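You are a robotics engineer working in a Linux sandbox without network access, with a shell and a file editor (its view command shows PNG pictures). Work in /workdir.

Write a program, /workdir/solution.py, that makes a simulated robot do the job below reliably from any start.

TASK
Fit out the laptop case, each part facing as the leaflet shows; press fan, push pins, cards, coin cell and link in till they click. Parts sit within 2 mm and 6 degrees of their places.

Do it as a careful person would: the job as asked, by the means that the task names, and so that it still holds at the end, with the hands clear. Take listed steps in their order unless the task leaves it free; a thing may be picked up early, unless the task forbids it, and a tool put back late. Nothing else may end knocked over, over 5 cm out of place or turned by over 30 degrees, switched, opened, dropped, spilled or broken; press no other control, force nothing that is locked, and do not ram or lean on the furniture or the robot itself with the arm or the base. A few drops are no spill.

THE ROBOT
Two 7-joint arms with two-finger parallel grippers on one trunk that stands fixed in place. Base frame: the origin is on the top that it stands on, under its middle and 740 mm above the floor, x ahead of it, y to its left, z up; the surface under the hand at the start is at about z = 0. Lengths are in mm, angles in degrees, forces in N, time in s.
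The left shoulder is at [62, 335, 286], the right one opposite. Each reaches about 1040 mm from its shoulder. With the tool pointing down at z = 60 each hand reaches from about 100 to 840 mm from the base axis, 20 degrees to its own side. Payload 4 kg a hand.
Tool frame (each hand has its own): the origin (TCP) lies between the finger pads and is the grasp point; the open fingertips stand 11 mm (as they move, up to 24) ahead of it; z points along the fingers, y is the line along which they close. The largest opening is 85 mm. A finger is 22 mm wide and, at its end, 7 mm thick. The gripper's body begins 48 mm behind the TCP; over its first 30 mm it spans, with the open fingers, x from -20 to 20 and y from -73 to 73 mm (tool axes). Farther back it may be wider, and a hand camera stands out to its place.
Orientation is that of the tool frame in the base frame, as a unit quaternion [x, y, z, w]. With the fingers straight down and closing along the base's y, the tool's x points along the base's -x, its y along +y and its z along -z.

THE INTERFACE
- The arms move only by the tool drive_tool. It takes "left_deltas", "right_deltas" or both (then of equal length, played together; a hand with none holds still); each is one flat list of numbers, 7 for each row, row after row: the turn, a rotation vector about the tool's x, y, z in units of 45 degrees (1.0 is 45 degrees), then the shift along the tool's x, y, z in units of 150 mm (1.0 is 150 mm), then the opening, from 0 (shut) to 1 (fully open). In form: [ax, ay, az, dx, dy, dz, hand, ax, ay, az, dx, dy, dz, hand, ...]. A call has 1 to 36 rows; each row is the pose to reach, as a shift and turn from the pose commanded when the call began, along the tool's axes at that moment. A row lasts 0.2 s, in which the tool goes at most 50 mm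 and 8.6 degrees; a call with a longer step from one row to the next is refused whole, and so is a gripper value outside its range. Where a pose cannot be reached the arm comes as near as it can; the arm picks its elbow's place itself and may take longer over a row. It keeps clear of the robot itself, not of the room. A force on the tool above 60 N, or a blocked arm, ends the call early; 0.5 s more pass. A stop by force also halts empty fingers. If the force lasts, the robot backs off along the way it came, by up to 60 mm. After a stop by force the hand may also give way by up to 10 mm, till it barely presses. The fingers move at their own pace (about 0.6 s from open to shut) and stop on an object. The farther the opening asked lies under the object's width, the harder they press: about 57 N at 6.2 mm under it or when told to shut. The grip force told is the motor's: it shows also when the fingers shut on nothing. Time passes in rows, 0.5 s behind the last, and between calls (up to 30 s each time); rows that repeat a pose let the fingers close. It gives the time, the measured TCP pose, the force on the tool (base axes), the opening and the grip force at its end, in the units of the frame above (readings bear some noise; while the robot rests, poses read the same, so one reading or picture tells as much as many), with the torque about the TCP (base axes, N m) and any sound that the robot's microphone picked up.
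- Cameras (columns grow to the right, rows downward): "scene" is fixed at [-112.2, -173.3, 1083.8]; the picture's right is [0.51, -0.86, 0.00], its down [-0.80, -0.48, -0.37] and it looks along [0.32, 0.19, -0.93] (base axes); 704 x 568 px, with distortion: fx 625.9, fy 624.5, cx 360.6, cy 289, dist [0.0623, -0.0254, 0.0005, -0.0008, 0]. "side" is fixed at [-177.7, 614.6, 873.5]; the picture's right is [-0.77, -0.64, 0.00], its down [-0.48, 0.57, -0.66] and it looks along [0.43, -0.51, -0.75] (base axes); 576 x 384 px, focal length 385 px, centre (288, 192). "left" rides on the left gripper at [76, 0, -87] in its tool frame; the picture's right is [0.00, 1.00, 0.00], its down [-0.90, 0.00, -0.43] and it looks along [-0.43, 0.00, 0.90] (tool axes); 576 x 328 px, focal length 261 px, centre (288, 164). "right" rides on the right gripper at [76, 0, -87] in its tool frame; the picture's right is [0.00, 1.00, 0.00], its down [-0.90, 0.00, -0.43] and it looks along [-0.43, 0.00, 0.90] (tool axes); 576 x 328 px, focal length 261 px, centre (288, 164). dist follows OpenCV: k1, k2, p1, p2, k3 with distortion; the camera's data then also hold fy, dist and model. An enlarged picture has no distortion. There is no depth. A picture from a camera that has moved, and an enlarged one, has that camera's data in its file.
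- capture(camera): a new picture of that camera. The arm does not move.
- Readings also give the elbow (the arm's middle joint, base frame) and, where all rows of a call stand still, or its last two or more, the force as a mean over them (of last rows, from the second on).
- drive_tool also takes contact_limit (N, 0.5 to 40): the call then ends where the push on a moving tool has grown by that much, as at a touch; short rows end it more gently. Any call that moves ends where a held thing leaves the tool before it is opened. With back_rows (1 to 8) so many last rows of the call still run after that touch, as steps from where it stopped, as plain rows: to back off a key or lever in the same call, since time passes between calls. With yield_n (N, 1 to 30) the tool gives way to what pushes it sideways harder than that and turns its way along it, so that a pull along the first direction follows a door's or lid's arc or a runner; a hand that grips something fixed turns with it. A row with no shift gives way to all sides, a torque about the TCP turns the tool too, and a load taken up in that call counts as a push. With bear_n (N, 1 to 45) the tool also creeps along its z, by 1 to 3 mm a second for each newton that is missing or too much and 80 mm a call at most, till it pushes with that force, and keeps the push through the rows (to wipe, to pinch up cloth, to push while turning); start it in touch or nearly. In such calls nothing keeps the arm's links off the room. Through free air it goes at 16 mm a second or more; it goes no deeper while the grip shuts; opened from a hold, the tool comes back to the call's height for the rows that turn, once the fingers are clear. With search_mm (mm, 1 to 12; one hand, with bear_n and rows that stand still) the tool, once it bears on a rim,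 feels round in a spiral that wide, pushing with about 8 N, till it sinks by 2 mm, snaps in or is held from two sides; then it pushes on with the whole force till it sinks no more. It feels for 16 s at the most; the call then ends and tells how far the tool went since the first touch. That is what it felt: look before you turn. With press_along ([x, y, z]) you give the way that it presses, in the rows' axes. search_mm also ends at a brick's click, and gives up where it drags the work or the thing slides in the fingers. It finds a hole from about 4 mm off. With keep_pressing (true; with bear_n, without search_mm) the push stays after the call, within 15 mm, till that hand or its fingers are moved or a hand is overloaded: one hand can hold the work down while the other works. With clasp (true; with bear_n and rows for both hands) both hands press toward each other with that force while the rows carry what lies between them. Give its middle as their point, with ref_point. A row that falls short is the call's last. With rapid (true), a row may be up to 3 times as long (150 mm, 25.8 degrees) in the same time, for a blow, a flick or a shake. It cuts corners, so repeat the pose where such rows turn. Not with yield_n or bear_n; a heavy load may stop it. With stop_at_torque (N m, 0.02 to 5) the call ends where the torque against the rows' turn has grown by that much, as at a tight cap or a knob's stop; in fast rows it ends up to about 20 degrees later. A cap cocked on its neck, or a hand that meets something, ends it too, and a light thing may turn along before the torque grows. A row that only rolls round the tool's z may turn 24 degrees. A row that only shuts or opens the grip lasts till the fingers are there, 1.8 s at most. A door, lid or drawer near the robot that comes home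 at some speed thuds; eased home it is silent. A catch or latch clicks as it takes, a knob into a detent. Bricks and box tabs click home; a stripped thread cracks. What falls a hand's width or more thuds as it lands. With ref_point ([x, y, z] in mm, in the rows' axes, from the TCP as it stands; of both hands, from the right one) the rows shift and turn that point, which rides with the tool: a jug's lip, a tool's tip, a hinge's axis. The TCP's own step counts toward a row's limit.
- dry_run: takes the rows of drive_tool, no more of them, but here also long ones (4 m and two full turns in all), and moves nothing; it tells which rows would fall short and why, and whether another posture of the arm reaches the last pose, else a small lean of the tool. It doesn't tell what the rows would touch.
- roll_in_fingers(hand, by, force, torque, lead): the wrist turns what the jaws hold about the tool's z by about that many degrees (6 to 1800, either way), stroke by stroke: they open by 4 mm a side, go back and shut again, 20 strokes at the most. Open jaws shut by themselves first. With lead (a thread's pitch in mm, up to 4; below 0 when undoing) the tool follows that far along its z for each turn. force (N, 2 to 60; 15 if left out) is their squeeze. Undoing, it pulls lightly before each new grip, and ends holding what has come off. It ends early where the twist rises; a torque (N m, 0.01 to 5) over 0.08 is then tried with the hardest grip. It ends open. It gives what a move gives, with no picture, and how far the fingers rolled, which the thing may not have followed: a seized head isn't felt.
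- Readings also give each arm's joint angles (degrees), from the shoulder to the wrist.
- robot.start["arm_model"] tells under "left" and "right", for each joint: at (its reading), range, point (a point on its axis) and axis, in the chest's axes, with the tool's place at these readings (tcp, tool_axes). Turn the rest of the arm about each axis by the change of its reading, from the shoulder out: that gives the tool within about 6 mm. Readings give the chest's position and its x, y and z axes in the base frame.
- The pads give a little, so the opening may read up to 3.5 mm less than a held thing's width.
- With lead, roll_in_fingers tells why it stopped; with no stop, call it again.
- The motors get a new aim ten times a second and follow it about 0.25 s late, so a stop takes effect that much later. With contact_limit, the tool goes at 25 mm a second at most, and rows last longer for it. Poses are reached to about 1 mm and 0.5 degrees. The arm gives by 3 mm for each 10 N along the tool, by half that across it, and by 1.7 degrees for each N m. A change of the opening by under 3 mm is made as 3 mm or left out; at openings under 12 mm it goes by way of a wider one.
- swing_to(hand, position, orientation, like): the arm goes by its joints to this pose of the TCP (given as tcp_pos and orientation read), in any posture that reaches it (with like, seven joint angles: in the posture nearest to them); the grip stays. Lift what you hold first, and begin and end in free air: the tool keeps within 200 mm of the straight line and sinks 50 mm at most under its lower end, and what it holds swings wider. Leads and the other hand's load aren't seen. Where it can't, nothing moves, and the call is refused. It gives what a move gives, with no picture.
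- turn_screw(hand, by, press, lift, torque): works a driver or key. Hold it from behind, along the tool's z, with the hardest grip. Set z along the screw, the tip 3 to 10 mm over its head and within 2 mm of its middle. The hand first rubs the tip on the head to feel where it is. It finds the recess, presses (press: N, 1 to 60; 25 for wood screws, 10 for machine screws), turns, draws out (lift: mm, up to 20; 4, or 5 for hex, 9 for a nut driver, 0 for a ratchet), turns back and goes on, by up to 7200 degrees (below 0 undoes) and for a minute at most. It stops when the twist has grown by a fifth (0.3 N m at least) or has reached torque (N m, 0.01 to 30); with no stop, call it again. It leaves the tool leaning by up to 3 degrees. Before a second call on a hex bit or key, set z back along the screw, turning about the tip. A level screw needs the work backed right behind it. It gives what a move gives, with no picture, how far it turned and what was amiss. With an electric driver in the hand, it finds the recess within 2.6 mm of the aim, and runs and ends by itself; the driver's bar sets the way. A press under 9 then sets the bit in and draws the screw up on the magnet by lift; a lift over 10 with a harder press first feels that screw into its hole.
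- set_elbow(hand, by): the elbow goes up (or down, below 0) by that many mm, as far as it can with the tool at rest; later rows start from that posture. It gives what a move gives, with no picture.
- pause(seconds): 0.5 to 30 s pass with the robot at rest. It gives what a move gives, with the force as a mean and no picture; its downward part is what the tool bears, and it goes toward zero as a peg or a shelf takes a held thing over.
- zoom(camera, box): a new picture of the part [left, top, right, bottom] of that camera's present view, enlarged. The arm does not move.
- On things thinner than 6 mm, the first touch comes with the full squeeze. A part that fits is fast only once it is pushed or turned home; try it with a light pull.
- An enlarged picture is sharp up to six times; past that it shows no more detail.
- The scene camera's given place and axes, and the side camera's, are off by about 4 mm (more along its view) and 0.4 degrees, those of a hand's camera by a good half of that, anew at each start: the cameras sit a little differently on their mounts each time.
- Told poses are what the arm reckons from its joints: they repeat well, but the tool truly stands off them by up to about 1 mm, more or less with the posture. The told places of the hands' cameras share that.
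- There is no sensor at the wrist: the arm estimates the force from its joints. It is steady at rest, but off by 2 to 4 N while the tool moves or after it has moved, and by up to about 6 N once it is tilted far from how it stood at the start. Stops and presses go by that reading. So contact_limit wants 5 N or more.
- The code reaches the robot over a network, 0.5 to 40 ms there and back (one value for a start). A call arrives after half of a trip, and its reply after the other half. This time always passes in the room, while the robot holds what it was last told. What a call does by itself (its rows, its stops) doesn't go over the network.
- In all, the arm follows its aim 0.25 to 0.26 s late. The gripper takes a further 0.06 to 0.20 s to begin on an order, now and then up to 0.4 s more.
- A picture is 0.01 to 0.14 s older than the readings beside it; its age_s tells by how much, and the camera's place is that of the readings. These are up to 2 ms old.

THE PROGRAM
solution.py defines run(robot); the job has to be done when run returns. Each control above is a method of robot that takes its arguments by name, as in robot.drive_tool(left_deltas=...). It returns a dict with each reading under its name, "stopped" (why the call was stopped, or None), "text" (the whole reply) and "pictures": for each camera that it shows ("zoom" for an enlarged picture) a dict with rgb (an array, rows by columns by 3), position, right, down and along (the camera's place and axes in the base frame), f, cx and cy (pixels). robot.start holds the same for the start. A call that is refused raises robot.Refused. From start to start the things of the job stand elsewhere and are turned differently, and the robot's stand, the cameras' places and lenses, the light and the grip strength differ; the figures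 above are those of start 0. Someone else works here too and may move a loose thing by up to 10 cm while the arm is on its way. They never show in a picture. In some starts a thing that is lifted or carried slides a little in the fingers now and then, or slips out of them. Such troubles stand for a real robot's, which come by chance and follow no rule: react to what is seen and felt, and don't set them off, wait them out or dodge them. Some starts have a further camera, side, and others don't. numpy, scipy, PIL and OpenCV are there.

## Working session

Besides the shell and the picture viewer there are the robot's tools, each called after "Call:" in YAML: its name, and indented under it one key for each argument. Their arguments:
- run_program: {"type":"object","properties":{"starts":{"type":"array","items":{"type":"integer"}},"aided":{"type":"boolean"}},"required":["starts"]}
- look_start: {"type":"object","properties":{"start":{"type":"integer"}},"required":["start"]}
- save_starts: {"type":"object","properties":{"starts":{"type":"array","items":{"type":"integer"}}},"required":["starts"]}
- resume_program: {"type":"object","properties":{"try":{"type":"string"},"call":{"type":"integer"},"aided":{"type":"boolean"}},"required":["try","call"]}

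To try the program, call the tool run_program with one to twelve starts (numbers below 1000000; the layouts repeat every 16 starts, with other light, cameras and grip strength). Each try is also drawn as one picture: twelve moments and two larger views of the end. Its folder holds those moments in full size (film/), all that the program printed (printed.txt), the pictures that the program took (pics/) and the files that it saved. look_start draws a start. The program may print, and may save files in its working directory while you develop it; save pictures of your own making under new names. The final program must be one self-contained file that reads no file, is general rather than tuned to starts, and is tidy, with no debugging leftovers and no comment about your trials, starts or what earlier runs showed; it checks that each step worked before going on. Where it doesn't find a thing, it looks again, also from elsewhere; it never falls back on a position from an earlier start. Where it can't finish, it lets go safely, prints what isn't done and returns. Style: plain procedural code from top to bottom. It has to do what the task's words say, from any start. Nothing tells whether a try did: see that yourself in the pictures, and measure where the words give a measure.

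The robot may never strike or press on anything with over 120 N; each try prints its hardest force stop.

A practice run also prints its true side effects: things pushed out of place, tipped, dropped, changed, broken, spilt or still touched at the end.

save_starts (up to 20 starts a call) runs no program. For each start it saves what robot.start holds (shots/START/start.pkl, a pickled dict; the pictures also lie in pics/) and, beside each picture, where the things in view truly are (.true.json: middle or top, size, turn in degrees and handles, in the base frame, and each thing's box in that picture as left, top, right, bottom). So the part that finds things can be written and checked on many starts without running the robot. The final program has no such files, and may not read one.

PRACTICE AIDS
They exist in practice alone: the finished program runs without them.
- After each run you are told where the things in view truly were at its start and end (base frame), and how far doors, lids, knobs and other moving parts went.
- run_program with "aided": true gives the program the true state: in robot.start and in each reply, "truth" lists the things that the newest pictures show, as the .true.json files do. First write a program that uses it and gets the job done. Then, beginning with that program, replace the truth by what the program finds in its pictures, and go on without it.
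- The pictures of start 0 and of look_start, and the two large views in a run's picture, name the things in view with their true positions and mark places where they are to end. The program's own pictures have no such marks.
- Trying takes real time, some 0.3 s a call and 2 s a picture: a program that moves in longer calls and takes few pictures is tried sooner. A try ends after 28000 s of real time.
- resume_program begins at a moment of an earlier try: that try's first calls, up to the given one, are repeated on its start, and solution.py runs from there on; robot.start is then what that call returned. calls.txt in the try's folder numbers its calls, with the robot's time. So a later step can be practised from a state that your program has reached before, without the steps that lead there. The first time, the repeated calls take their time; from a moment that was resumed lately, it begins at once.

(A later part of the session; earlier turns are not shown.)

```bash
cd /workdir; cat src/a_head.py src/b_shapes.py src/c_arm.py
```

```text
"""Fits out the laptop case in the leaflet's order, guided by the hand cameras.

Every thing is a small model of convex bodies. Models are found in overview pictures, fitted to the edges
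of close pictures, and then picked, set on their seats, pressed and checked one after the other.
Lengths are in mm and angles in degrees; poses are 4 x 4 matrices in the base frame.
"""
from itertools import islice, product

import cv2
import numpy as np
from numpy.linalg import inv, norm
from scipy.sparse.csgraph import dijkstra
from scipy.spatial import ConvexHull
from scipy.spatial.transform import Rotation

S = {}
SIDE = {'left': 1, 'right': -1}
OTHER = {'left': 'right', 'right': 'left'}


class Failed(Exception):
    """A step did not work; the caller looks again and tries anew."""


class Refusal(Failed):
    """The robot would not take an order."""


# ---------------------------------------------------------------- poses

def turn(axis, degrees=1.0):
    return cv2.Rodrigues(np.asarray(axis, float) * np.radians(degrees))[0]


def rotvec(R):
    return Rotation.from_matrix(R).as_rotvec(degrees=True)


def frame(R=np.eye(3), p=(0, 0, 0)):
    T = np.eye(4)
    T[:3, :3], T[:3, 3] = R, p
    return T


def shift(x, y, z):
    return frame(p=(x, y, z))


def rx(a):
    return frame(turn((1, 0, 0), a))


def ry(a):
    return frame(turn((0, 1, 0), a))


def rz(a):
    return frame(turn((0, 0, 1), a))


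def apply(T, P):
    return np.asarray(P, float) @ T[:3, :3].T + T[:3, 3]


def gap(A, B):
    """The shift and the turn that lead from pose A to pose B, in A's axes."""
    D = inv(A) @ B
    return np.r_[D[:3, 3], rotvec(D[:3, :3])]


def nudge(d):
    return frame(turn(d[3:]), d[:3])


def unit(v):
    return v / (norm(v, axis=-1, keepdims=True) + 1e-9)


def heading(v):
    return np.degrees(np.arctan2(v[1], v[0]))


def lean(T):
    """How far a pose's z is from upright."""
    return np.degrees(np.arccos(np.clip(T[2, 2], -1, 1)))


def raised(T, by):
    return shift(0, 0, by) @ T


def pointing(yaw, tilt=0.0):
    """A tool that points down with its camera toward yaw; a tilt above 0 swings the fingers toward the camera."""
    return rz(yaw) @ ry(-tilt) @ rx(180)


# ---------------------------------------------------------------- models

def solid(points, colour, crisp=True):
    """A convex body with its planes and edges. Only a crisp body shows edges inside its outline."""
    points = np.asarray(points, float)
    hull = ConvexHull(points)
    planes, face = np.unique(hull.equations.round(4) + 0.0, axis=0, return_inverse=True)
    edges = []
    for i, (corners, neighbours) in enumerate(zip(hull.simplices, hull.neighbors)):
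        for k, j in enumerate(neighbours):
            if i < j and face[i] != face[j]:
                one, other = planes[face[i], :3], planes[face[j], :3]
                edges.append([*points[np.delete(corners, k)].ravel(), *one, *other, crisp and one @ other < 0.75])
    return dict(points=points, planes=planes, edges=np.array(edges), colour=colour)


def oblong(x, y, w, d):
    return np.array([(-w, -d), (w, -d), (w, d), (-w, d)]) / 2 + (x, y)


def circle(x, y, r, n=24):
    a = np.arange(n) * 2 * np.pi / n
    return np.c_[np.cos(a), np.sin(a)] * r * (1 + 3.3 / n ** 2) + (x, y)


def rounded(w, d, radii):
    """An oblong with its corners rounded, counterclockwise from the upper right one."""
    corners = []
    for k, (corner, r) in enumerate(zip(((1, 1), (-1, 1), (-1, -1), (1, -1)), radii)):
        a = np.radians(90 * k + np.linspace(0, 90, 5))
        corners.append(np.multiply(corner, (w / 2 - r, d / 2 - r)) + r * np.c_[np.cos(a), np.sin(a)])
    return np.vstack(corners)


def level(outline, z):
    return np.c_[outline, np.full(len(outline), z)]


def prism(outline, z0, z1, colour):
    return solid(np.r_[level(outline, z0), level(outline, z1)], colour)


def level_rings(rings, n):
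    return np.vstack([level(circle(0, 0, r, n), z) for r, z in rings])


def lathed(x, y, rings, colour, n=24):
    return solid(level_rings(rings, n) + (x, y, 0), colour, False)


def box(x, y, w, d, z0, z1, colour, bevel=0.0):
    if not bevel:
        return prism(oblong(x, y, w, d), z0, z1, colour)
    b = 2 * bevel
    rings = [(w - b, d - b, z) for z in (z0, z1)]
    rings += [(w - u, d - v, z) for u, v in ((0, b), (b, 0)) for z in (z0 + bevel, z1 - bevel)]
    return solid(np.vstack([level(oblong(x, y, u, v), z) for u, v, z in rings]), colour, False)


def mark(outline, z, colour):
    """A print, or the rim of a hole, on a level face."""
    points, up = level(outline, z), np.tile((0, 0, 1, 0, 0, 1, 1), (len(outline), 1))
    return dict(prism(outline, z - 0.2, z + 0.01, colour), edges=np.c_[points, np.roll(points, 1, 0), up])


def lug(x, y, facing, length, z0, z1, colour):
    """A chamfered guide whose inner face is at (x, y) and looks along the given angle."""
    side = [(0, z0), (-2, z0), (-2, z1), (-1.2, z1), (0, z1 - 1.6)]
    points = [(u, v, z) for u, z in side for v in (-length / 2, length / 2)]
    return solid(apply(shift(x, y, 0) @ rz(facing), points), colour)


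def corner_lugs(x, y, w, d, play, inset, length, z0, z1, colour):
    lugs = []
    for u in (-1, 1):
        for v in (-1, 1):
            lugs.append(lug(x + u * (w / 2 + play), y + v * (d / 2 - inset), 90 + 90 * u, length, z0, z1, colour))
            lugs.append(lug(x + u * (w / 2 - inset), y + v * (d / 2 + play), -90 * v, length, z0, z1, colour))
    return lugs


def peg(x, y, top):
    return lathed(x, y, ((1.6, FLOOR), (1.6, top - 2), (0.6, top)), 'dark', 12)


def model(solids):
    joined = {key: np.vstack([s[key] for s in solids]) for key in ('points', 'planes', 'edges')}
    return dict(joined, solids=solids, first=np.cumsum([0] + [len(s['planes']) for s in solids[:-1]]))


FLOOR, BOARD = 11.0, 13.5


def case_solids():
    """The case in its jig: x to the right and y upward as in the leaflet, z from the bench."""
    s = [box(0, 0.7, 347, 238.6, 0, 8, 'orange'), box(0, 1, 316, 210, 8, FLOOR, 'grey'), box(0, 36, 176, 126, FLOOR, BOARD, 'dark')]
    for y in (75, 29):
        s += [mark(oblong(18, y, 65.8, 27.8), 15.3, 'dark'), box(18, y + 17.25, 55.7, 3.5, BOARD, 15.8, 'white')]
        s += corner_lugs(18, y, 68, 30, 0.25, 3, 5.1, BOARD, 18.1, 'white')
    s += [mark(oblong(8, -11, 77.8, 19.8), 15.3, 'dark'), box(50.45, -11, 4, 10, BOARD, 15.8, 'white')]
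    s += corner_lugs(8, -11, 80, 22, 0.25, 3, 5.1, BOARD, 18.1, 'white')
    s += [prism(circle(-62, -5, 9.5), BOARD, 15.5, 'white')]
    s += [box(-58, 61, 23.9, 23.9, BOARD, 16.85, 'green'), mark(oblong(-58, 61, 12.1, 10.1), 16.95, 'metal')]
    s += [box(81.5, 9, 12, 12, 14.7, 16.5, 'white'), lug(73.7, 9, 0, 8.1, 14.7, 19.3, 'white')]
    s += [box(125, y, 39.7, d, FLOOR, 12.7, 'grey') for y, d in ((65, 7.7), (25, 19.6), (-7, 7.7))]
    s += [peg(110, y, 19.1) for y in (65, -7)]
    s += corner_lugs(-124.05, 19, 52, 52, 0.4, 4.5, 8, FLOOR, 16, 'grey')
    s += corner_lugs(0, -65, 84, 40, 0.35, 3.5, 6, FLOOR, 13.45, 'grey')
    for u in (-1, 1):
        s += [prism(circle(-58, 61 + 23 * u, 5.05), BOARD, 17, 'yellow'), mark(circle(-58, 61 + 23 * u, 2.3), 17, 'dark')]
        s += [lug(-58, 61 + 30.35 * u, -90 * u, 10.1, BOARD, 20.05, 'white')]
        s += [lug(79.5, 9 + 7.3 * u, -90 * u, 6.1, 14.7, 19.3, 'white'), lug(-140.05, 61 + 8.5 * u, -90 * u, 8, FLOOR, 16, 'grey')]
        s += [peg(u * x, y, 18.7) for x, y in ((135, 88.5), (109, 88.5), (134, -37), (134, -93))]
        s += [box(72 * u, -65, 11.7, 39.7, FLOOR, 14.3, 'grey'), lug(98.5 * u, -81, 90 + 90 * u, 14, FLOOR, 19, 'grey')]
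        s += [box(158 * u, 1, 4, 208, 8, 20, 'dark', 0.6), box(0, 0.85 + 105.35 * u, 320.2, 4, 8, 20, 'dark', 0.6)]
        for v in (-1, 1):
            s += [lug(-62 + 7.25 * u, -5 + 7.25 * v, heading((-u, -v)), 5, BOARD, 17.8, 'white')]
            s += [lug(-58 + 16.35 * u, 61 + 25 * v, 90 + 90 * u, 6.1, BOARD, 20.05, 'white')]
            s += [lug(84 * u, -65 + 27.5 * v, -90 * v, 14, FLOOR, 19, 'grey')]
            s += [box(165 * u, 0.8 + 94.2 * v, 6.55, 26.1, 8, 15.05, 'white'), box(146.5 * u, 0.8 + 113.2 * v, 26.1, 6.55, 8, 15.05, 'white')]
    return s


def port_solids():
    s = [box(0, 0, 44, 84, 0, 1.6, 'green'), box(-7, 11.2, 19.9, 27.9, 1.6, 3.7, 'dark'), box(-7, 28.5, 10, 3.5, 1.6, 4.1, 'white')]
    s += corner_lugs(-7, 11.2, 22, 30, 0.3, 3, 5.1, 1.6, 6.55, 'white')
    s += [box(-14.5, -20, 12, 12, 1.6, 3.8, 'white'), lug(-6.7, -20, 180, 8.1, 1.6, 6.6, 'white')]
    s += [lug(-12.5, -20 + 7.3 * v, -90 * v, 6.1, 1.6, 6.6, 'white') for v in (-1, 1)]
    s += [box(16.2, y, 11.9, 13.8, 1.6, 7.4, 'metal') for y in (-26.4, 0, 26.4)]
    return s + [mark(circle(-15, y, 2.05), 1.6, 'hole') for y in (-36, 36)]


SHAPES = {name: model(solids) for name, solids in dict(
    case=case_solids(),
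    port=port_solids(),
    leaflet=[solid(apply(rx(59.3), box(0, 149, 424, 298, -2, 0, 'white')['points']), 'white', False)],
    stand=[lathed(0, 0, ((44, 0), (44, 70)), 'dark', 12), box(-25, 0, 190, 54, 70, 95, 'dark')]
    + [lathed(55, y, ((44, 0), (44, 280)), 'white', 12) for y in (-330, 330)],
    speaker=[box(0, 0, 21.9, 44, 0, 8.9, 'black', 1.2), mark(oblong(0, 0, 14.1, 28.1), 9.1, 'metal'),
             mark(oblong(0, 0, 8, 20), 9.12, 'black')]
    + [s for y in (-28, 28) for s in (prism(circle(0, y, 6.2), 0, 4, 'blue'), mark(circle(0, y, 2), 4, 'hole'))],
    hinge=[box(0, 3.5, 39.6, 17.8, 0, 2, 'metal', 0.3), box(0, 1.2, 13.9, 13.1, 2, 8.6, 'metal'),
           solid([(x, y, z) for x in (-19.9, 19.9) for y, z in circle(9.85, 5, 3.5)], 'dark')]
    + [mark(circle(x, 0, 2.35), 2, 'hole') for x in (-13, 13)],
    touchpad=[box(0, 0, 84, 40, 0, 1.6, 'blue'), box(0, 0, 6, 24, 1.6, 3.4, 'white')]
    + [box(x, 0, 14.1, 14.1, 1.6, 2.9, 'dark') for x in (-18, 18)],
    fan=[prism(rounded(52, 52, (1, 1, 5, 5)), 0, 8.8, 'black'), mark(oblong(0, 23.45, 50, 5), 9, 'yellow'),
         mark(circle(0, -2.05, 7.85), 9.1, 'metal')],
    sink=[box(0, 0, 31.6, 59.8, 0, 2, 'metal', 0.3), mark(oblong(0, 0, 26.1, 26.1), 2.1, 'orange'),
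          box(-40.1, 0, 104.1, 10, 2.4, 5.7, 'orange', 0.8), box(-66, 0, 51.7, 15.8, -5.9, 2.4, 'orange')]
    + [mark(circle(0, y, 2.8), 2, 'hole') for y in (-23, 23)],
    pin=[solid(apply(ry(90), level_rings(((5.5, 0), (5.5, 7.3), (4.7, 8)), 24)), 'white'),
         solid(apply(ry(90), level_rings(((2, 0), (2, -4.2), (1, -5.6)), 16)), 'white', False)],
    memory=[box(0, 0, 68, 30, 0, 1.6, 'green'), mark(oblong(-0.2, 13.35, 65.3, 3.2), 1.6, 'yellow')]
    + [box(x, -1.95, 12, 16, 1.6, 4.1, 'dark') for x in (-24, -8, 8, 24)],
    coin=[lathed(0, 0, ((9.6, 0), (9.9, 0.3), (9.9, 2.9), (9.6, 3.2)), 'metal', 32),
          mark(oblong(0, 0, 8, 1.7), 3.2, 'dark'), mark(oblong(0, 0, 1.7, 8), 3.2, 'dark')],
    storage=[box(0, 0, 80.1, 22, 0, 1.6, 'red'), mark(oblong(38.2, 0.2, 3.5, 19.2), 1.6, 'yellow'),
             box(20, 0, 14, 14, 1.6, 3.9, 'dark'), box(-13.55, 0, 38.1, 15.1, 1.6, 4.1, 'white')],
    link=[box(0, 0, 44, 13.9, 0, 3.3, 'orange')] + [box(x, 0, 12, 11.9, 3.3, 5.6, 'black') for x in (-14.5, 14.5)],
    radio=[box(0, 0, 22.1, 30, 0, 1.6, 'blue'), mark(oblong(-0.2, 13.35, 19.3, 3.2), 1.6, 'yellow'),
           box(0, -2.85, 19, 21, 1.6, 4.1, 'metal')],
    battery=[box(0, 0, 195.9, 53.6, 0, 6, 'black', 0.6), box(107, 17.4, 5.6, 9.7, 1.4, 5, 'white'),
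             mark(oblong(64.1, 18.4, 60, 15.9), 6.3, 'black')]
    + [mark(oblong(x, -7.3, 87.6, 38.4), 6, 'metal') for x in (-51.05, 51.05)]).items()}


def tip_z(opening):
    """How far the fingertips stand ahead of the TCP."""
    return np.sqrt(57.49 ** 2 - (opening / 2 - 5.7) ** 2) - 33.0


def finger_solids(opening):
    """In the tool's frame: the two layers of each finger's pad, and last the two links that carry them."""
    outline = rounded(22, 37.5, (6, 6, 0.5, 0.5)) + (0, tip_z(opening) - 18.75)
    layers = [(s * (opening / 2 + a), s * (opening / 2 + b)) for a, b in ((0, 1.55), (1.55, 6.6)) for s in (-1, 1)]
    pads = [solid([(x, y, z) for x, z in outline for y in ys], 'dark') for ys in layers]
    return pads + [box(0, s * (opening / 2 + 15), 30, 34, -70, tip_z(opening) - 33, 'dark') for s in (-1, 1)]


def crossings(shape, points, eye):
    """For each point and each body: where the line from the point (0) to the eye (1) enters and leaves it."""
    planes = shape['planes'].astype(np.float32)
    at_point = np.float32(points) @ planes[:, :3].T + planes[:, 3] + 0.06
    slope = np.float32(eye - points) @ planes[:, :3].T
    t = -at_point / np.where(np.abs(slope) < 1e-6, 1e-6, slope)
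    enter = np.maximum.reduceat(np.where(slope < -1e-6, t, 0), shape['first'], axis=1).clip(0)
    leave = np.minimum.reduceat(np.where(slope < -1e-6, 1, t), shape['first'], axis=1)
    return enter, leave


def hidden(shape, T, points, eye):
    enter, leave = crossings(shape, apply(inv(T), points), apply(inv(T), eye))
    return (enter < leave).any(1)


def distances(shape, T, points):
    """How far each point is from a shape at the least; below 0 inside it."""
    beyond = apply(inv(T), points) @ shape['planes'][:, :3].T + shape['planes'][:, 3]
    return np.maximum.reduceat(beyond, shape['first'], axis=1).min(1)


# ---------------------------------------------------------------- the arms

CAMERA = frame(np.array([[0, -0.9029, -0.4299], [1, 0, 0], [0, -0.4299, 0.9029]]), (76.0, 0.0, -87.0))
HAND_BALLS = np.array([(0, -50, -58, 24), (0, 0, -62, 22), (0, 50, -58, 24), (0, -25, -100, 34), (0, 25, -100, 34), (-20, 0, -110, 35),
                       (0, 0, -130, 42), (0, 0, -180, 46), (84, 0, -98, 34), (58, -25, -168, 30), (58, 25, -168, 30)], float)
STAND_BALLS = np.array([(0, 0, 10, 52), (0, 0, 50, 45), (45, 0, 85, 36), (0, 0, 90, 38), (-50, 0, 85, 40), (-95, 0, 85, 40)]
                       + [(-0.28 * z + 22, 0, z, 30) for z in range(130, 900, 45)]
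                       + [(55, y, z, 58) for y in (-330, 330) for z in range(10, 320, 50)], float)
CLUTTER = 31.0
NOTHING = np.zeros((0, 3))


def act(name, **arguments):
    try:
        S['now'] = {**S['now'], **getattr(S['robot'], name)(**arguments)}
    except S['robot'].Refused as refusal:
        raise Refusal(f'{name} was refused: {refusal}')
    S['clicked'] |= any(line.startswith('heard') and ('snap' in line or 'click' in line) for line in S['now']['text'].split('\n'))
    return S['now']


def tool(hand):
    """The tool's pose, brought in line with the place that the hand's camera told last."""
    return frame(Rotation.from_quat(S['now'][hand + '_orientation']).as_matrix(), S['now'][hand + '_tcp_pos'] + S['bias'][hand])


def force(hand):
    return np.array(S['now'][hand + '_contact_force'], float)


def joints(hand):
    return np.array(S['now'][hand + '_joint angles'], float)


def opening(hand):
    return S['now'][hand + '_opening']


def shoulder(hand):
    return np.array([60.0, 330.0 * SIDE[hand], 286.0])


def forward(hand, q):
    """The tool's pose, and each joint's place and axis, at these joint angles."""
    arm = S['arm'][hand]
    R, p, points, axes = np.eye(3), S['chest'], [], []
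    for at, point, axis, angle in zip(arm['at'], arm['point'], arm['axis'], q):
        points.append(R @ point + p)
        axes.append(R @ axis)
        R = R @ turn(axis, angle - at)
        p = points[-1] - R @ point
    return frame(R @ arm['tool_axes'].T, R @ arm['tcp'] + p), np.array(points), np.array(axes)


def posture(hand, T):
    """Joint angles for a pose with the elbow up, or None where it is out of reach or near a joint's end."""
    wrist = apply(T, (0, 0, -310)) - shoulder(hand)
    if not 248 < norm(wrist) < 715:
        return None
    bend = np.degrees(np.arccos((norm(wrist) ** 2 - 421 ** 2 - 314 ** 2) / (2 * 421 * 314)))
    rise = np.degrees(np.arctan2(norm(wrist[:2]), wrist[2]) - np.arcsin(314 * np.sin(np.radians(bend)) / norm(wrist)))
    q = np.array([-SIDE[hand] * heading(wrist), rise, 0, bend, 0, 0, 0])
    at, _, axes = forward(hand, q)
    basis = np.c_[np.cross(axes[5], axes[4]), axes[5], axes[4]]
    q[4:] = Rotation.from_matrix(basis.T @ T[:3, :3] @ at[:3, :3].T @ basis).as_euler('ZYZ', degrees=True)
    if abs(q[4]) > 90:
        q[4:] = q[4] + 180, -q[5], q[6] + 180
    for _ in range(8):
        at, points, axes = forward(hand, q)
        miss = np.r_[(T[:3, 3] - at[:3, 3]) / 300, cv2.Rodrigues(T[:3, :3] @ at[:3, :3].T)[0].ravel()]
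        if np.abs(miss).max() < 5e-3:
            q, limits = (q + 180) % 360 - 180, S['arm'][hand]['range']
            return q if min((q - limits[:, 0]).min(), (limits[:, 1] - q).min()) > 1.5 and abs(q[6]) < 168 else None
        J = np.c_[np.cross(axes, at[:3, 3] - points) / 300, axes].T * (1, 1, 0.1, 1, 1, 1, 1)
        q = q + np.degrees(J.T @ np.linalg.solve(J @ J.T + 1e-3 * np.eye(6), miss)) * (1, 1, 0.1, 1, 1, 1, 1)
    return None


def hand_balls(T, width=30.0, load=NOTHING):
    """Balls (x, y, z, radius) that hold the hand's body, then the fingers, then the corners of what they hold."""
    fingers = [(x, y * (width / 2 + 3), z, 5) for x in (-7, 7) for y in (-1, 1) for z in (tip_z(width) - 5, -10)]
    local = np.r_[HAND_BALLS, fingers, level(load, 0)]
    return np.c_[apply(T, local[:, :3]), local[:, 3]]


def arm_balls(hand, q, width=30.0, load=NOTHING):
    """Balls that hold the arm from above the shoulder, and then those of the hand."""
    T, points, _ = forward(hand, q)
    links = np.r_[np.linspace(points[1], points[3], 7)[4:], np.linspace(points[3], points[5], 6)[1:],
                  np.linspace(points[5], points[6], 4)[1:3]]
    return np.r_[level(links, 50), hand_balls(T, width, load)]


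def bottom(balls):
    return (balls[:, 2] - balls[:, 3]).min()


def room_for(hand, balls):
    """The least room between these balls and the walls, the leaflet, the robot's stand and the parked arm."""
    P, r = balls[:, :3], balls[:, 3]
    other_base = [(55, -330 * SIDE[hand], z, 70 + 20 * (z > 200)) for z in range(10, 320, 50)]
    fixed = np.r_[STAND_BALLS + (0, 0, 0, 6), other_base, S['parked'][OTHER[hand]] + (0, 0, 0, 25)]
    room = [(norm(P[:, None] - fixed[:, :3], axis=2) - fixed[:, 3]).min(1),
            S['bench'][1, 0] - P[:, 0], P[:, 1] - S['bench'][0, 1] + 30, S['bench'][1, 1] + 30 - P[:, 1]]
    if S['leaflet'] is not None:
        x, y, z = apply(inv(S['leaflet']), P).T
        room.append(np.max([np.abs(x) - 212, -y, 0.51 * z - 0.86 * y, z - 258], axis=0) - 4)
    return (np.min(room, axis=0) - r).min()


def reachable(hand, poses, width=30.0, load=NOTHING, room=0.0):
    """Whether the arm has room at all these poses and takes them in one and the same way."""
    postures = []
    for T in poses:
        q = posture(hand, T)
        if q is None or any(hand == other and norm(gap(T, U)[:3]) < 70 and norm(gap(T, U)[3:]) < 35 for other, U in S['barred']):
            return False
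        balls = arm_balls(hand, q, width, load)
        if room_for(hand, balls) < room or bottom(balls[:len(balls) - len(load) - 8]) < 14:
            return False
        postures.append(q)
    return np.ptp(postures, axis=0).max() < 75


def drive(hand, poses, grip=None, **options):
    """Plays poses as rows of one call; grip is the opening to ask for, in mm. Tells why it was stopped, if it was."""
    S['grip'][hand] = S['grip'][hand] if grip is None else float(np.clip(grip / 85, 0, 1))
    steps = [gap(aim(hand), pose).round(4) for pose in poses]
    rows = [float(v) for d in steps for v in (*(d[3:] / 45), *(d[:3] / 150), S['grip'][hand])]
    act('drive_tool', **{hand + '_deltas': rows}, **options)
    note_aim(hand, poses[-1])
    return S['now']['stopped']


def aim(hand):
    """The pose that the hand was last told to take; rows count from it."""
    return shift(*S['bias'][hand]) @ S['aim'][hand]


def note_aim(hand, T):
    given_up = S['now']['stopped'] or 'now the measured' in S['now']['text']
    S['aim'][hand] = shift(*-S['bias'][hand]) @ (tool(hand) if given_up else T)


def trim_aim(hand):
    """A hand in free air stands near its aim, so the reading corrects what the aim is thought to be."""
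    d = gap(aim(hand), tool(hand))
    S['aim'][hand] = S['aim'][hand] @ nudge(d * (1 if norm(d[:3]) > 1.2 else 0.4))


def move(hand, T, grip=None, step=30.0, **options):
    """Goes straight to a pose."""
    A = aim(hand)
    d = gap(A, T)
    n = int(np.clip(max(norm(d[:3]) / step, norm(d[3:]) / 6) + 1, 1, 35))
    return drive(hand, [A @ nudge(d * min(k / n, 1)) for k in range(1, n + 2)], grip, **options)


def set_fingers(hand, width):
    """Opens or shuts the fingers; a stop by force halts them, so they are then told once more."""
    if drive(hand, [aim(hand)] * 4, width):
        drive(hand, [aim(hand)] * 4, width)


def holding(hand):
    return S['now'][hand + '_gripper_force'] > 4 and opening(hand) > 3


def sweep(one, other):
    """The largest turn of a joint between two postures; the last joint counts less."""
    return (np.abs(other - one) * (1, 1, 1, 1, 1, 1, 0.4)).max(-1)


def swing(hand, T, q):
    """Goes by the joints, in stretches short enough to be taken as they are."""
    stretches = np.linspace(joints(hand), q, int(sweep(joints(hand), q) / 50) + 2)
    for before, like in zip(stretches, stretches[1:]):
        if sweep(joints(hand), before) > 8:
            raise Refusal('the arm took another posture')
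        pose = T if sweep(like, q) < 0.01 else forward(hand, like)[0]
        act('swing_to', hand=hand, position=(pose[:3, 3] - S['bias'][hand]).tolist(), like=like.tolist(),
            orientation=Rotation.from_matrix(pose[:3, :3]).as_quat().tolist())
        note_aim(hand, pose)
        if S['now']['stopped']:
            raise Failed('stopped on the way')


def glide(hand, q):
    """Follows the way of a swing row by row, for where the robot finds no way of its own. Tells whether the arm kept up."""
    poses = [forward(hand, like)[0] for like in np.linspace(joints(hand), q, int(sweep(joints(hand), q)) + 2)[1:]]
    for k in range(0, len(poses), 24):
        rows = poses[k:k + 24]
        if drive(hand, rows):
            raise Failed('stopped on the way')
        if norm(gap(tool(hand), rows[-1])) > 8:
            return False
    return True


def lifted(hand, T, load):
    """A pose raised until the hand and its load pass over all that lies on the bench."""
    return raised(T, max(CLUTTER + 4 - bottom(hand_balls(T, opening(hand), load)), 0))


def folded(hand, angle):
    """A pose high above the arm's base, from which the arm can turn any way."""
    return shift(*shoulder(hand)) @ rz(angle) @ shift(190, 0, 170) @ pointing(0)


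def stations(hand, end, load):
    """Poses through which a way to a pose may lead: at places between, turned in ways between, low and high."""
    start, middle = tool(hand), shoulder(hand) * (1, 1, 0)
    A, B = start[:3, 3], end[:3, 3]
    turns = [forward(hand, q)[0] for q in np.linspace(joints(hand), posture(hand, end), 4)]
    turns += [pointing(heading(T[:, 1]) + 90) for T in (start, end)]
    places = [*np.linspace(A, B, 4), middle + (230, -130 * SIDE[hand], 0), middle + (200, -270 * SIDE[hand], 0)]
    places += [middle + 250 * unit((P - middle) * (1, 1, 0)) for P in (A, B)]
    drawn_in = [folded(hand, heading(P - middle)) for P in (A, B)] + [raised(T, up) for T in (start, end) for up in (45, 150)]
    return drawn_in + [raised(lifted(hand, frame(T[:3, :3], place * (1, 1, 0)), load), up)
                       for T, place, up in product(turns, places, (0, 15, 90, 260))]


def toll(hand, one, other, load, pinched=0.0):
    """What a swing costs: its time, and more where there is little room or a load is carried high.
    pinched is the lack of room that is put up with, since the arm has it already."""
    postures = np.linspace(one, other, int(sweep(one, other) / 3) + 3)[1:]
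    room, highs = 25, []
    for q in np.r_[postures[len(postures) // 2:], postures[:len(postures) // 2]]:
        balls = arm_balls(hand, q, opening(hand), load)
        room = min(room, room_for(hand, balls))
        if room < -pinched or bottom(balls) < CLUTTER:
            return np.inf
        highs.append(bottom(balls[-len(load):]) - CLUTTER if len(load) else 0)
    return (1.5 + sweep(one, other) / 25) * (1 + np.mean(highs) / 20) + (25 - room) / 5


def route(hand, end, load, refused):
    """A cheap clear way to a pose as a list of (pose, joint angles), or None.
    Swings are tried only as they come up; the longer that takes, the more the tried ones are preferred."""
    stops = [(None, joints(hand)), (end, posture(hand, end))]
    if stops[1][1] is None:
        return None
    if not refused and toll(hand, stops[0][1], stops[1][1], load) < 4.5 + sweep(stops[0][1], stops[1][1]) / 20:
        return stops[1:]
    for T in stations(hand, end, load):
        q = posture(hand, T)
        if q is not None and min(sweep(q, other) for _, other in stops) > 1.5 and toll(hand, q, q, load) < np.inf:
            stops.append((T, q))
    Q = np.array([q for _, q in stops])
    high = np.array([bottom(arm_balls(hand, q, 30, load)[-len(load):]) - CLUTTER if len(load) else 0 for q in Q]).clip(0)
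    costs = (1.5 + sweep(Q[:, None], Q) / 25) * (1 + (high[:, None] + high) / 40)
    for one, other in refused:
        costs[np.ix_(sweep(Q, one) < 12, sweep(Q, other) < 12)] = np.inf
    known = np.zeros(costs.shape, bool)
    pinched = max(1 - room_for(hand, arm_balls(hand, Q[0], opening(hand), load)), 0)
    while known.sum() < 2500:
        doubt = np.where(known, 1, 1 + (known.sum() / 500) ** 2)
        before, way = dijkstra(costs * doubt, indices=0, return_predecessors=True)[1], [1]
        while way[0] > 0:
            way.insert(0, before[way[0]])
        if way[0] < 0:
            return None
        if known[way[:-1], way[1:]].all():
            return [stops[k] for k in way[1:]]
        for i, j in zip(way, way[1:]):
            if not known[i, j]:
                costs[i, j], known[i, j] = toll(hand, Q[i], Q[j], load, pinched * (i == 0)), True
    return None


def cross(hand, end, load):
    """Takes the arm over the bench to a pose. Tells whether there was a way."""
    refused = []
    while len(refused) < 4:
        way = route(hand, end, load, refused)
        if way is None:
            break
        try:
            for pose, q in way:
                swing(hand, pose, q)
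                if sweep(joints(hand), q) > 8 and pose is not way[-1][0]:
                    raise Refusal('the arm took another posture')
            return True
        except Refusal:
            refused.append((joints(hand), q))
    way = route(hand, end, load, []) if refused else None
    return way is not None and all(glide(hand, q) for _, q in way)


def travel(hand, T, load=NOTHING):
    """Goes to a pose: up, across and down, with the other arm parked. A pose that it cannot come to is barred."""
    if not S['idle'][OTHER[hand]]:
        park(OTHER[hand])
    S['idle'][hand] = False
    start = lifted(hand, aim(hand), load)
    if start[2, 3] > aim(hand)[2, 3] + 1 and move(hand, start, step=12):
        raise Failed('stopped on the way up')
    there = cross(hand, lifted(hand, T, load), load)
    if there and norm(gap(aim(hand), T)) > 1 and move(hand, T, step=12):
        raise Failed('stopped on the way down')
    if not there or norm(gap(tool(hand), T)) > 6:
        S['barred'].append((hand, T))
        raise Failed('there is no clear way')


def parking(hand):
    """The folded pose that is turned as far outward as the walls allow."""
    for angle in (90, 70, 50, 30, 10, -10):
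        T = folded(hand, SIDE[hand] * angle)
        P = arm_balls(hand, posture(hand, T))
        if (SIDE[hand] * (P[:, 1] - S['bench'][int(hand == 'left'), 1]) + P[:, 3]).max() < 0:
            break
    return T


def park(hand):
    other, S['idle'][OTHER[hand]] = S['idle'][OTHER[hand]], True
    try:
        travel(hand, parking(hand))
    finally:
        S['idle'][OTHER[hand]] = other
    S['idle'][hand] = True


def set_bench(corners):
    """Notes the bench's least and greatest x and y, and where the arms then park."""
    S['bench'] = np.array(corners, float)
    S['parked'] = {hand: arm_balls(hand, posture(hand, parking(hand))) for hand in SIDE}
    S['idle'] = {hand: norm(gap(tool(hand), parking(hand))) < 10 for hand in SIDE}


def wake(robot):
    arms = {hand: {key: np.array(value, float) for key, value in robot.start['arm_model'][hand].items()} for hand in SIDE}
    for arm in arms.values():
        arm['axis'] = unit(arm['axis'])
    S.clear()
    S.update(robot=robot, now=robot.start, arm=arms, chest=np.array(robot.start['chest position'], float), leaflet=None,
             case=None, grip=dict.fromkeys(SIDE, 1.0), fix=dict.fromkeys(SIDE, np.eye(4)), bias=dict.fromkeys(SIDE, np.zeros(3)),
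             white={}, views=[], things=[], doubted=[], barred=[], missed=[], placed={}, load=None, clicked=False,
             latched=set(), random=np.random.default_rng(0))
    S['aim'] = {hand: tool(hand) for hand in SIDE}
    set_bench([(-100, -430), (650, 430)])
```

```bash
cd /workdir; cat src/d_see.py src/e_find.py
```

```text
# ---------------------------------------------------------------- pictures and fitting

def project(view, P):
    c = (P - view['T'][:3, 3]) @ view['T'][:3, :3]
    return c[..., :2] / np.maximum(c[..., 2:], 1) * view['f'] + view['c']


def inside(view, uv, margin=3):
    return ((uv > margin) & (uv < np.array(view['rgb'].shape[1::-1]) - 1 - margin)).all(-1)


def sample(image, uv):
    uv = np.float32(uv)
    return cv2.remap(image, uv[..., 0], uv[..., 1], cv2.INTER_LINEAR, borderMode=cv2.BORDER_REPLICATE)


def in_case():
    """The case and what has been put in: (shape, pose in the case's frame)."""
    return [(SHAPES['case'], np.eye(4))] + [(SHAPES[STEPS[k][0]], T) for k, T in S['placed'].items()]


def scenery():
    """What is known to stand about and may hide things: (shape, pose)."""
    leaflet = [] if S['leaflet'] is None else [(SHAPES['leaflet'], S['leaflet'])]
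    return leaflet + ([] if S['case'] is None else [(shape, S['case'] @ T) for shape, T in in_case()])


def make_view(hand, picture):
    camera = frame(Rotation.from_matrix(np.c_[picture['right'], picture['down'], picture['along']]).as_matrix(), picture['position'])
    at, rgb = camera @ inv(CAMERA), cv2.GaussianBlur(np.float32(picture['rgb']), (0, 0), 0.8)
    S['bias'][hand] = at[:3, 3] - S['now'][hand + '_tcp_pos']
    trim_aim(hand)
    return dict(T=camera @ S['fix'][hand], f=picture['f'], c=np.array([picture['cx'], picture['cy']]) - 0.5, hand=hand, tool=at,
                rgb=rgb, changed=np.ones(rgb.shape[:2], np.float32), grain=max(0.75 * np.median(np.abs(rgb[::3, 2:] - rgb[::3, :-2])), 0.3),
                blockers=[(model(finger_solids(opening(hand))), at)] + scenery())


def zoom(hand, middle, half_width):
    half = np.clip(half_width, 48, 288) * np.array([1, 164 / 288])
    middle = np.clip(middle, half, (576, 328) - half)
    box_ = [float(v) for v in (*(middle - half), *(middle + half))]
    return make_view(hand, act('zoom', camera=hand, box=box_)['pictures']['zoom'])


def look(hand, points, margin=8.0):
    """The most enlarged picture that holds these points, with a margin in mm."""
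    camera = dict(T=tool(hand) @ CAMERA @ S['fix'][hand], f=261.4, c=np.array([288, 164]))
    uv = np.clip(project(camera, points), 0, (576, 328))
    half = np.ptp(uv, axis=0) / 2 + margin * camera['f'] / norm(points.mean(0) - camera['T'][:3, 3])
    return zoom(hand, (uv.min(0) + uv.max(0)) / 2, max(half[0], half[1] * 288 / 164))


def edge_points(shape, eye, spacing):
    """Points on those edges of a shape that show toward the eye, and the edges' directions, in the shape's frame."""
    e = shape['edges']
    to_eye = eye - e[:, :3]
    one, other = (e[:, 6:9] * to_eye).sum(1) > 0, (e[:, 9:12] * to_eye).sum(1) > 0
    shown = np.flatnonzero((one != other) | (one & other & (e[:, 12] > 0)))
    along = e[shown, 3:6] - e[shown, :3]
    length = norm(np.cross(along, unit(to_eye[shown])), axis=1) + 1e-9
    ends = np.cumsum(length)
    at = np.arange(spacing / 2, ends[-1], spacing)
    k = np.searchsorted(ends, at)
    return e[shown[k], 3:6] - along[k] * ((ends[k] - at) / length[k])[:, None], unit(along[k])


def seen_points(shape, T, view, most=900):
    eye = view['T'][:3, 3]
    spacing = 4 * max(norm(apply(T, shape['points'].mean(0)) - eye), 100) / view['f']
    points, along = edge_points(shape, apply(inv(T), eye), spacing)
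    keep = np.flatnonzero(inside(view, project(view, apply(T, points)), 6))
    keep = keep[np.linspace(0, len(keep) - 1, min(len(keep), most)).astype(int)]
    for other, pose in [(shape, T)] + [b for b in view['blockers'] if b[0] is not shape]:
        keep = keep[~hidden(other, pose, apply(T, points[keep]), eye)] if len(keep) else keep
    return points[keep], along[keep]


def find_edges(view, P, along, reach):
    """Looks across each projected edge for the likeliest step in colour: normals, offsets in pixels and weights."""
    uv = project(view, P)
    tangent = unit(project(view, P + 0.1 * along) - uv)
    normal = tangent[:, ::-1] * (1, -1)
    t = np.arange(-np.ceil(2.5 * reach) - 2, np.ceil(2.5 * reach) + 2.1, 0.5)
    across = uv[:, None] + t[:, None] * normal[:, None]
    profile = sum(sample(view['rgb'], across + side * tangent[:, None]) for side in (-2, 0, 2)) / 3
    step = norm(profile[:, 4:] - profile[:, :-4], axis=2) / 3.46
    mid, t = step[:, 1:-1], t[3:-3]
    strength = mid ** 2 / (mid ** 2 + (3 * view['grain'] + 0.5) ** 2) * (mid / (mid + 10)) ** 0.3
    strength *= (mid >= step[:, :-2]) & (mid > step[:, 2:])
    k, rows = (strength * np.exp(-0.5 * (t / reach) ** 2)).argmax(1), np.arange(len(P))
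    a, b, c = step[rows, k], step[rows, k + 1], step[rows, k + 2]
    offset = t[k] + 0.25 * np.clip((c - a) / np.maximum(2 * b - a - c, 1e-6), -1, 1)
    return normal, offset, strength[rows, k] * inside(view, uv)


def pixel_rates(view, P, normal):
    """How far each point's picture moves along its normal for a shift of the point by 1 mm along x, y and z."""
    R = view['T'][:3, :3]
    c = (P - view['T'][:3, 3]) @ R
    return (np.c_[normal, -(normal * c[:, :2]).sum(1) / c[:, 2]] * view['f'] / c[:, 2:]) @ R.T


def fit(shape, T, views, spread, reach=1.5, prior=None):
    """Refines a shape's pose until its edges lie on the pictures' edges.

    spread: how far it may stray from the prior (3 shifts, 3 turns); reach: the first search width in mm.
    Gives the pose and the share of its edges that each picture bears out."""
    prior = T if prior is None else prior
    stiffness = 1 / np.asarray(spread, float) ** 2
    for n, width in enumerate(np.r_[reach, reach, np.geomspace(reach, 0.15, 6), 0.15]):
        if n % 3 == 0:
            samples = [seen_points(shape, T, view) for view in views]
        H, g, shares = np.diag(stiffness), stiffness * gap(T, prior), []
        for view, (points, along) in zip(views, samples):
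            if len(points) < 12:
                shares.append(0.0)
                continue
            P = apply(T, points)
            scale = view['f'] / norm(P.mean(0) - view['T'][:3, 3])
            pixels = max(width * scale, 1.0)
            normal, offset, weight = find_edges(view, P, along @ T[:3, :3].T, pixels)
            shares.append(float(np.mean(np.minimum(weight / 0.5, 1) * (np.abs(offset) < max(1.0, 0.3 * scale)))))
            rate = pixel_rates(view, P, normal) @ T[:3, :3]
            J = np.c_[rate, np.radians(np.cross(points, rate))]
            weight = weight / (1 + (offset / pixels) ** 2) ** 2
            weight = weight * min(1.0, 20 / (weight.sum() + 1e-9)) / max(0.7, 0.2 * scale) ** 2
            H, g = H + J.T @ (J * weight[:, None]), g + J.T @ (weight * offset)
        T = T @ nudge(np.linalg.solve(H, g))
    return T, np.array(shares)




# ---------------------------------------------------------------- finding things

# The ranges of brightness, of red against green and of blue against green that each colour takes.
TINTS = dict(black=((0, -0.1, -0.1), (0.6, 0.1, 0.1)), dark=((0, -0.15, -0.1), (0.9, 0.15, 0.12)),
             white=((0.5, -0.08, -0.12), (2, 0.08, 0.06)), metal=((0.2, -0.08, -0.08), (2, 0.1, 0.08)),
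             green=((0, -1, -1), (1.1, -0.06, -0.06)), blue=((0, -1, 0.04), (1.1, 0, 1)), red=((0, 0.1, -0.1), (1.1, 1, 0.1)),
             orange=((0, 0.1, -1), (1.1, 1, -0.06)), yellow=((0.3, -0.2, -1), (1.3, 0.3, -0.05)))
ALIKE_AFTER = dict(speaker=180, touchpad=180, link=180, coin=90)
TRAY, PAD = 6.0, 13.0
PIXELS = np.dstack(np.meshgrid(np.arange(576.0), np.arange(328.0)))


def rays(view, uv):
    return np.concatenate([(uv - view['c']) / view['f'], np.ones_like(uv[..., :1])], -1) @ view['T'][:3, :3].T


def ground(view, uv, z):
    """Where the pixels' rays meet the level z."""
    eye, along = view['T'][:3, 3], rays(view, np.asarray(uv, float))
    return eye + along * (z - eye[2]) / np.minimum(along[..., 2:], -0.05)


def tint(view, rgb):
    r, g, b = np.moveaxis(rgb / S['white'][view['hand']], -1, 0)
    bright = (r + g + b) / 3
    return np.stack([bright, (r - g) / (bright + 0.2), (b - g) / (bright + 0.2)], -1)


def floor_level(view, uv):
    """How high the ground is at these pixels, going by its colour: the green mat, a pale tray or something else."""
    bright, red, blue = np.moveaxis(tint(view, sample(view['rgb'], uv)), -1, 0)
    mat = (red < -0.09) & (blue > red) & (blue < 0.03) & (bright < 0.65)
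    return np.where(inside(view, uv), np.where(mat, 0, np.where(red < 0.09, TRAY, PAD)), np.inf)


def changes(old, new):
    """The surroundings of all that differs between two pictures from the same place, as a mask."""
    before, square = sample(old['rgb'], project(old, ground(new, PIXELS, 12))), np.ones((3, 3))
    before *= np.median((new['rgb'] + 1) / (before + 1))
    excess = np.maximum(cv2.erode(before, square) - new['rgb'], new['rgb'] - cv2.dilate(before, square))
    differs = ((excess - 0.06 * before).max(2) > 4 + 4 * new['grain']) & inside(new, PIXELS)
    return cv2.dilate(np.float32(cv2.blur(np.float32(differs), (5, 5)) > 0.2), np.ones((9, 9)))


def colour_match(shape, T, view):
    """How well the picture's colours agree with those of a shape at this pose, from 0 to 1."""
    outline, eye = project(view, apply(T, shape['points'])), view['T'][:3, 3]
    uv = np.mgrid[0:1:24j, 0:1:24j].reshape(2, -1).T * np.ptp(outline, axis=0) + outline.min(0)
    beyond = eye + rays(view, uv) * 1.3 * norm(T[:3, 3] - eye)
    enter, leave = crossings(shape, apply(inv(T), beyond), apply(inv(T), eye))
    names = np.array([s['colour'] for s in shape['solids']])[np.where(enter < leave, leave, 0).argmax(1)]
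    hit, seen = (enter < leave).any(1) & inside(view, uv), tint(view, sample(view['rgb'], uv[None])[0])
    total, weights = 0.0, 1e-9
    for name in set(names[hit]) & set(TINTS):
        these = seen[hit & (names == name)]
        miss = (these - np.clip(these, *TINTS[name])) / (0.12, 0.04, 0.04)
        total, weights = total + np.exp(-(miss ** 2).sum(1)).sum(), weights + len(these)
    return total / weights


def plan_view(view, z, pitch, area):
    """The picture's edge directions on the level z as seen from above, and the x and y of its first cell."""
    corners = ground(view, [(0, 0), (576, 0), (0, 328), (576, 328)], z)[:, :2]
    low, high = np.maximum(corners.min(0), area[0]), np.minimum(corners.max(0), area[1])
    if (high - low).min() < 8 * pitch:
        return None, low
    x, y = np.meshgrid(np.arange(low[0], high[0], pitch), np.arange(low[1], high[1], pitch))
    uv = project(view, np.stack([x, y, np.full_like(x, z)], -1))
    blur = max(0.4 * pitch * view['f'] / (view['T'][2, 3] - z), 0.3)
    top = sample(cv2.GaussianBlur(view['rgb'], (0, 0), blur), uv)
    gx, gy = (cv2.Sobel(top, cv2.CV_32F, *axis) / 8 for axis in ((1, 0), (0, 1)))
    field = np.stack([(gx * gx - gy * gy).mean(2), (2 * gx * gy).mean(2)], -1)
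    field *= inside(view, uv)[..., None] / (norm(field, axis=2, keepdims=True) + (view['grain'] + 1.5) ** 2)
    field *= sample(view['changed'], uv)[..., None]
    return cv2.GaussianBlur(np.float32(field), (0, 0), 0.7), low


def stances(name):
    """The ways in which a thing rests on the level z = 0, each with the angle after which it looks the same."""
    if name == 'pin':
        return [(shift(-2, 0, 5.5), 360), (shift(0, 0, 8) @ ry(90), 1)]
    return [(raised(np.eye(4), 3 * (name == 'sink')), ALIKE_AFTER.get(name, 360))]


def matches(name, view, area, z, pitch, most, yaws=None):
    """The best places for a shape's outline in a picture: (score, pose), were its top at the level z."""
    shape, found = SHAPES[name], []
    field, low = plan_view(view, z, pitch, area)
    if field is None:
        return []
    for stance, period in stances(name):
        eye = apply(inv(stance), (0.0, 0.0, 3000.0))
        points, along = edge_points(shape, eye, pitch * 0.7)
        shown = ~hidden(shape, np.eye(4), points, eye)
        points, along = apply(stance, points[shown]), along[shown] @ stance[:3, :3].T
        radius = norm(points[:, :2], axis=1).max() / pitch
        half = int(radius) + 2
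        padded = cv2.copyMakeBorder(field, half, half, half, half, cv2.BORDER_CONSTANT)
        best, best_yaw = np.zeros(field.shape[:2]), np.zeros(field.shape[:2])
        for yaw in np.arange(0, period, min(150 / radius, 20)) if yaws is None else yaws:
            cell = np.round(apply(rz(yaw), points)[:, :2] / pitch).astype(int) + half
            angle = 2 * (np.arctan2(along[:, 1], along[:, 0]) + np.radians(yaw + 90))
            pattern = np.zeros((2 * half + 1, 2 * half + 1, 2), np.float32)
            np.add.at(pattern, (cell[:, 1], cell[:, 0]), np.c_[np.cos(angle), np.sin(angle)] / len(cell))
            score = cv2.matchTemplate(padded, pattern, cv2.TM_CCORR)
            best, best_yaw = np.maximum(best, score), np.where(score > best, yaw, best_yaw)
        rows, columns = np.nonzero((best == cv2.dilate(best, np.ones((9, 9)))) & (best > 0.15))
        for k in np.argsort(-best[rows, columns])[:most]:
            r, c = rows[k], columns[k]
            place = shift(*(low + np.array([c, r]) * pitch), z - np.median(points[:, 2]))
            found.append((best[r, c], place @ rz(best_yaw[r, c]) @ stance))
    return sorted(found, key=lambda match: -match[0])


def lowest(name, T):
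    return apply(T, SHAPES[name]['points'])[:, 2].min()


def slid(T, view, z):
    """A pose moved along the camera's ray until its origin has risen by z."""
    along = T[:3, 3] - view['T'][:3, 3]
    return shift(*(along * z / along[2])) @ T


def looseness(name, mm, tilt):
    """The spread for a fit: a pin may not roll, since nothing shows it."""
    return (*mm, 0.01, tilt, 10) if name == 'pin' else (*mm, tilt, tilt, 6)


def likeness(name, T, views, shares):
    return float(np.mean([share * colour_match(SHAPES[name], T, view) for view, share in zip(views, shares)]))


def size_of(name):
    return np.ptp(SHAPES[name]['points'], axis=0).max()


def sightings(name, views, area, wanted, tilt):
    """Where a part may lie in these pictures, best first: (score, pose, picture)."""
    rough = []
    for view in views:
        pitch = max(min(size_of(name) / 32, 3), 0.9 * view['T'][2, 3] / view['f'], 0.6)
        rough += [(score, T, view) for score, T in matches(name, view, area, 14, pitch, 12) if wanted(T) and not any(
            hidden(shape, pose, raised(T, 3)[None, :3, 3], view['T'][:3, 3])[0]
            for shape, pose in ((SHAPES['leaflet'], S['leaflet']), (SHAPES['stand'], np.eye(4)), view['blockers'][0]))]
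    rough = [(score * (0.15 + colour_match(SHAPES[name], T, view)), T, view) for score, T, view in rough]
    found = []
    for _, T, view in sorted(rough, key=lambda match: -match[0])[:14]:
        fits = [fit(SHAPES[name], slid(T, view, z - lowest(name, T)), [view], looseness(name, (4, 4, 4), tilt), 2)
                for z in (0, PAD)]
        T, shares = max(fits, key=lambda result: result[1][0])
        found.append((likeness(name, T, [view], shares), T, view))
    found.sort(key=lambda match: -match[0])
    return [one for k, one in enumerate(found) if all(norm(one[1][:2, 3] - other[1][:2, 3]) > 14 for other in found[:k])]


def find_case(views):
    rough = [(*match, view) for view in views for match in matches('case', view, S['bench'], 12, 2.5, 2, np.arange(-104, -75, 2))]
    fits = [fit(SHAPES['case'], slid(T, view, -T[2, 3]), [view], (6, 6, 0.05, 0.01, 0.01, 2), 3) for _, T, view in rough]
    return max(((shares[0], T) for T, shares in fits), key=lambda result: result[0], default=(0, None))


def find_leaflet(views):
    """Seeks the pose behind the case at which the leaflet's outline has paper inside it and none outside."""
    def outline(grow):
        along = np.linspace(0.05, 0.95, 12)
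        return apply(rx(59.3), [(424 * t - 212, -grow, 0) for t in along] + [(u * (212 + grow), 298 * t, 0) for t in along for u in (-1, 1)])

    def contrast(poses, view):
        pale = []
        for grow in (-5, 5):
            uv = project(view, outline(grow) @ poses[:, :3, :3].transpose(0, 2, 1) + poses[:, None, :3, 3])
            pale.append(np.where(inside(view, uv), np.minimum(sample(view['rgb'], uv).min(-1) / S['white'][view['hand']].min(), 0.6), np.nan))
        return np.nansum(pale[0] - pale[1], axis=1)

    poses = np.array([S['case'] @ shift(x, y, 0) @ rz(yaw)
                      for x in range(-150, 151, 6) for y in range(125, 290, 5) for yaw in range(-18, 19, 3)])
    score = sum(contrast(poses, view) for view in views)
    return score.max(), poses[score.argmax()]
```

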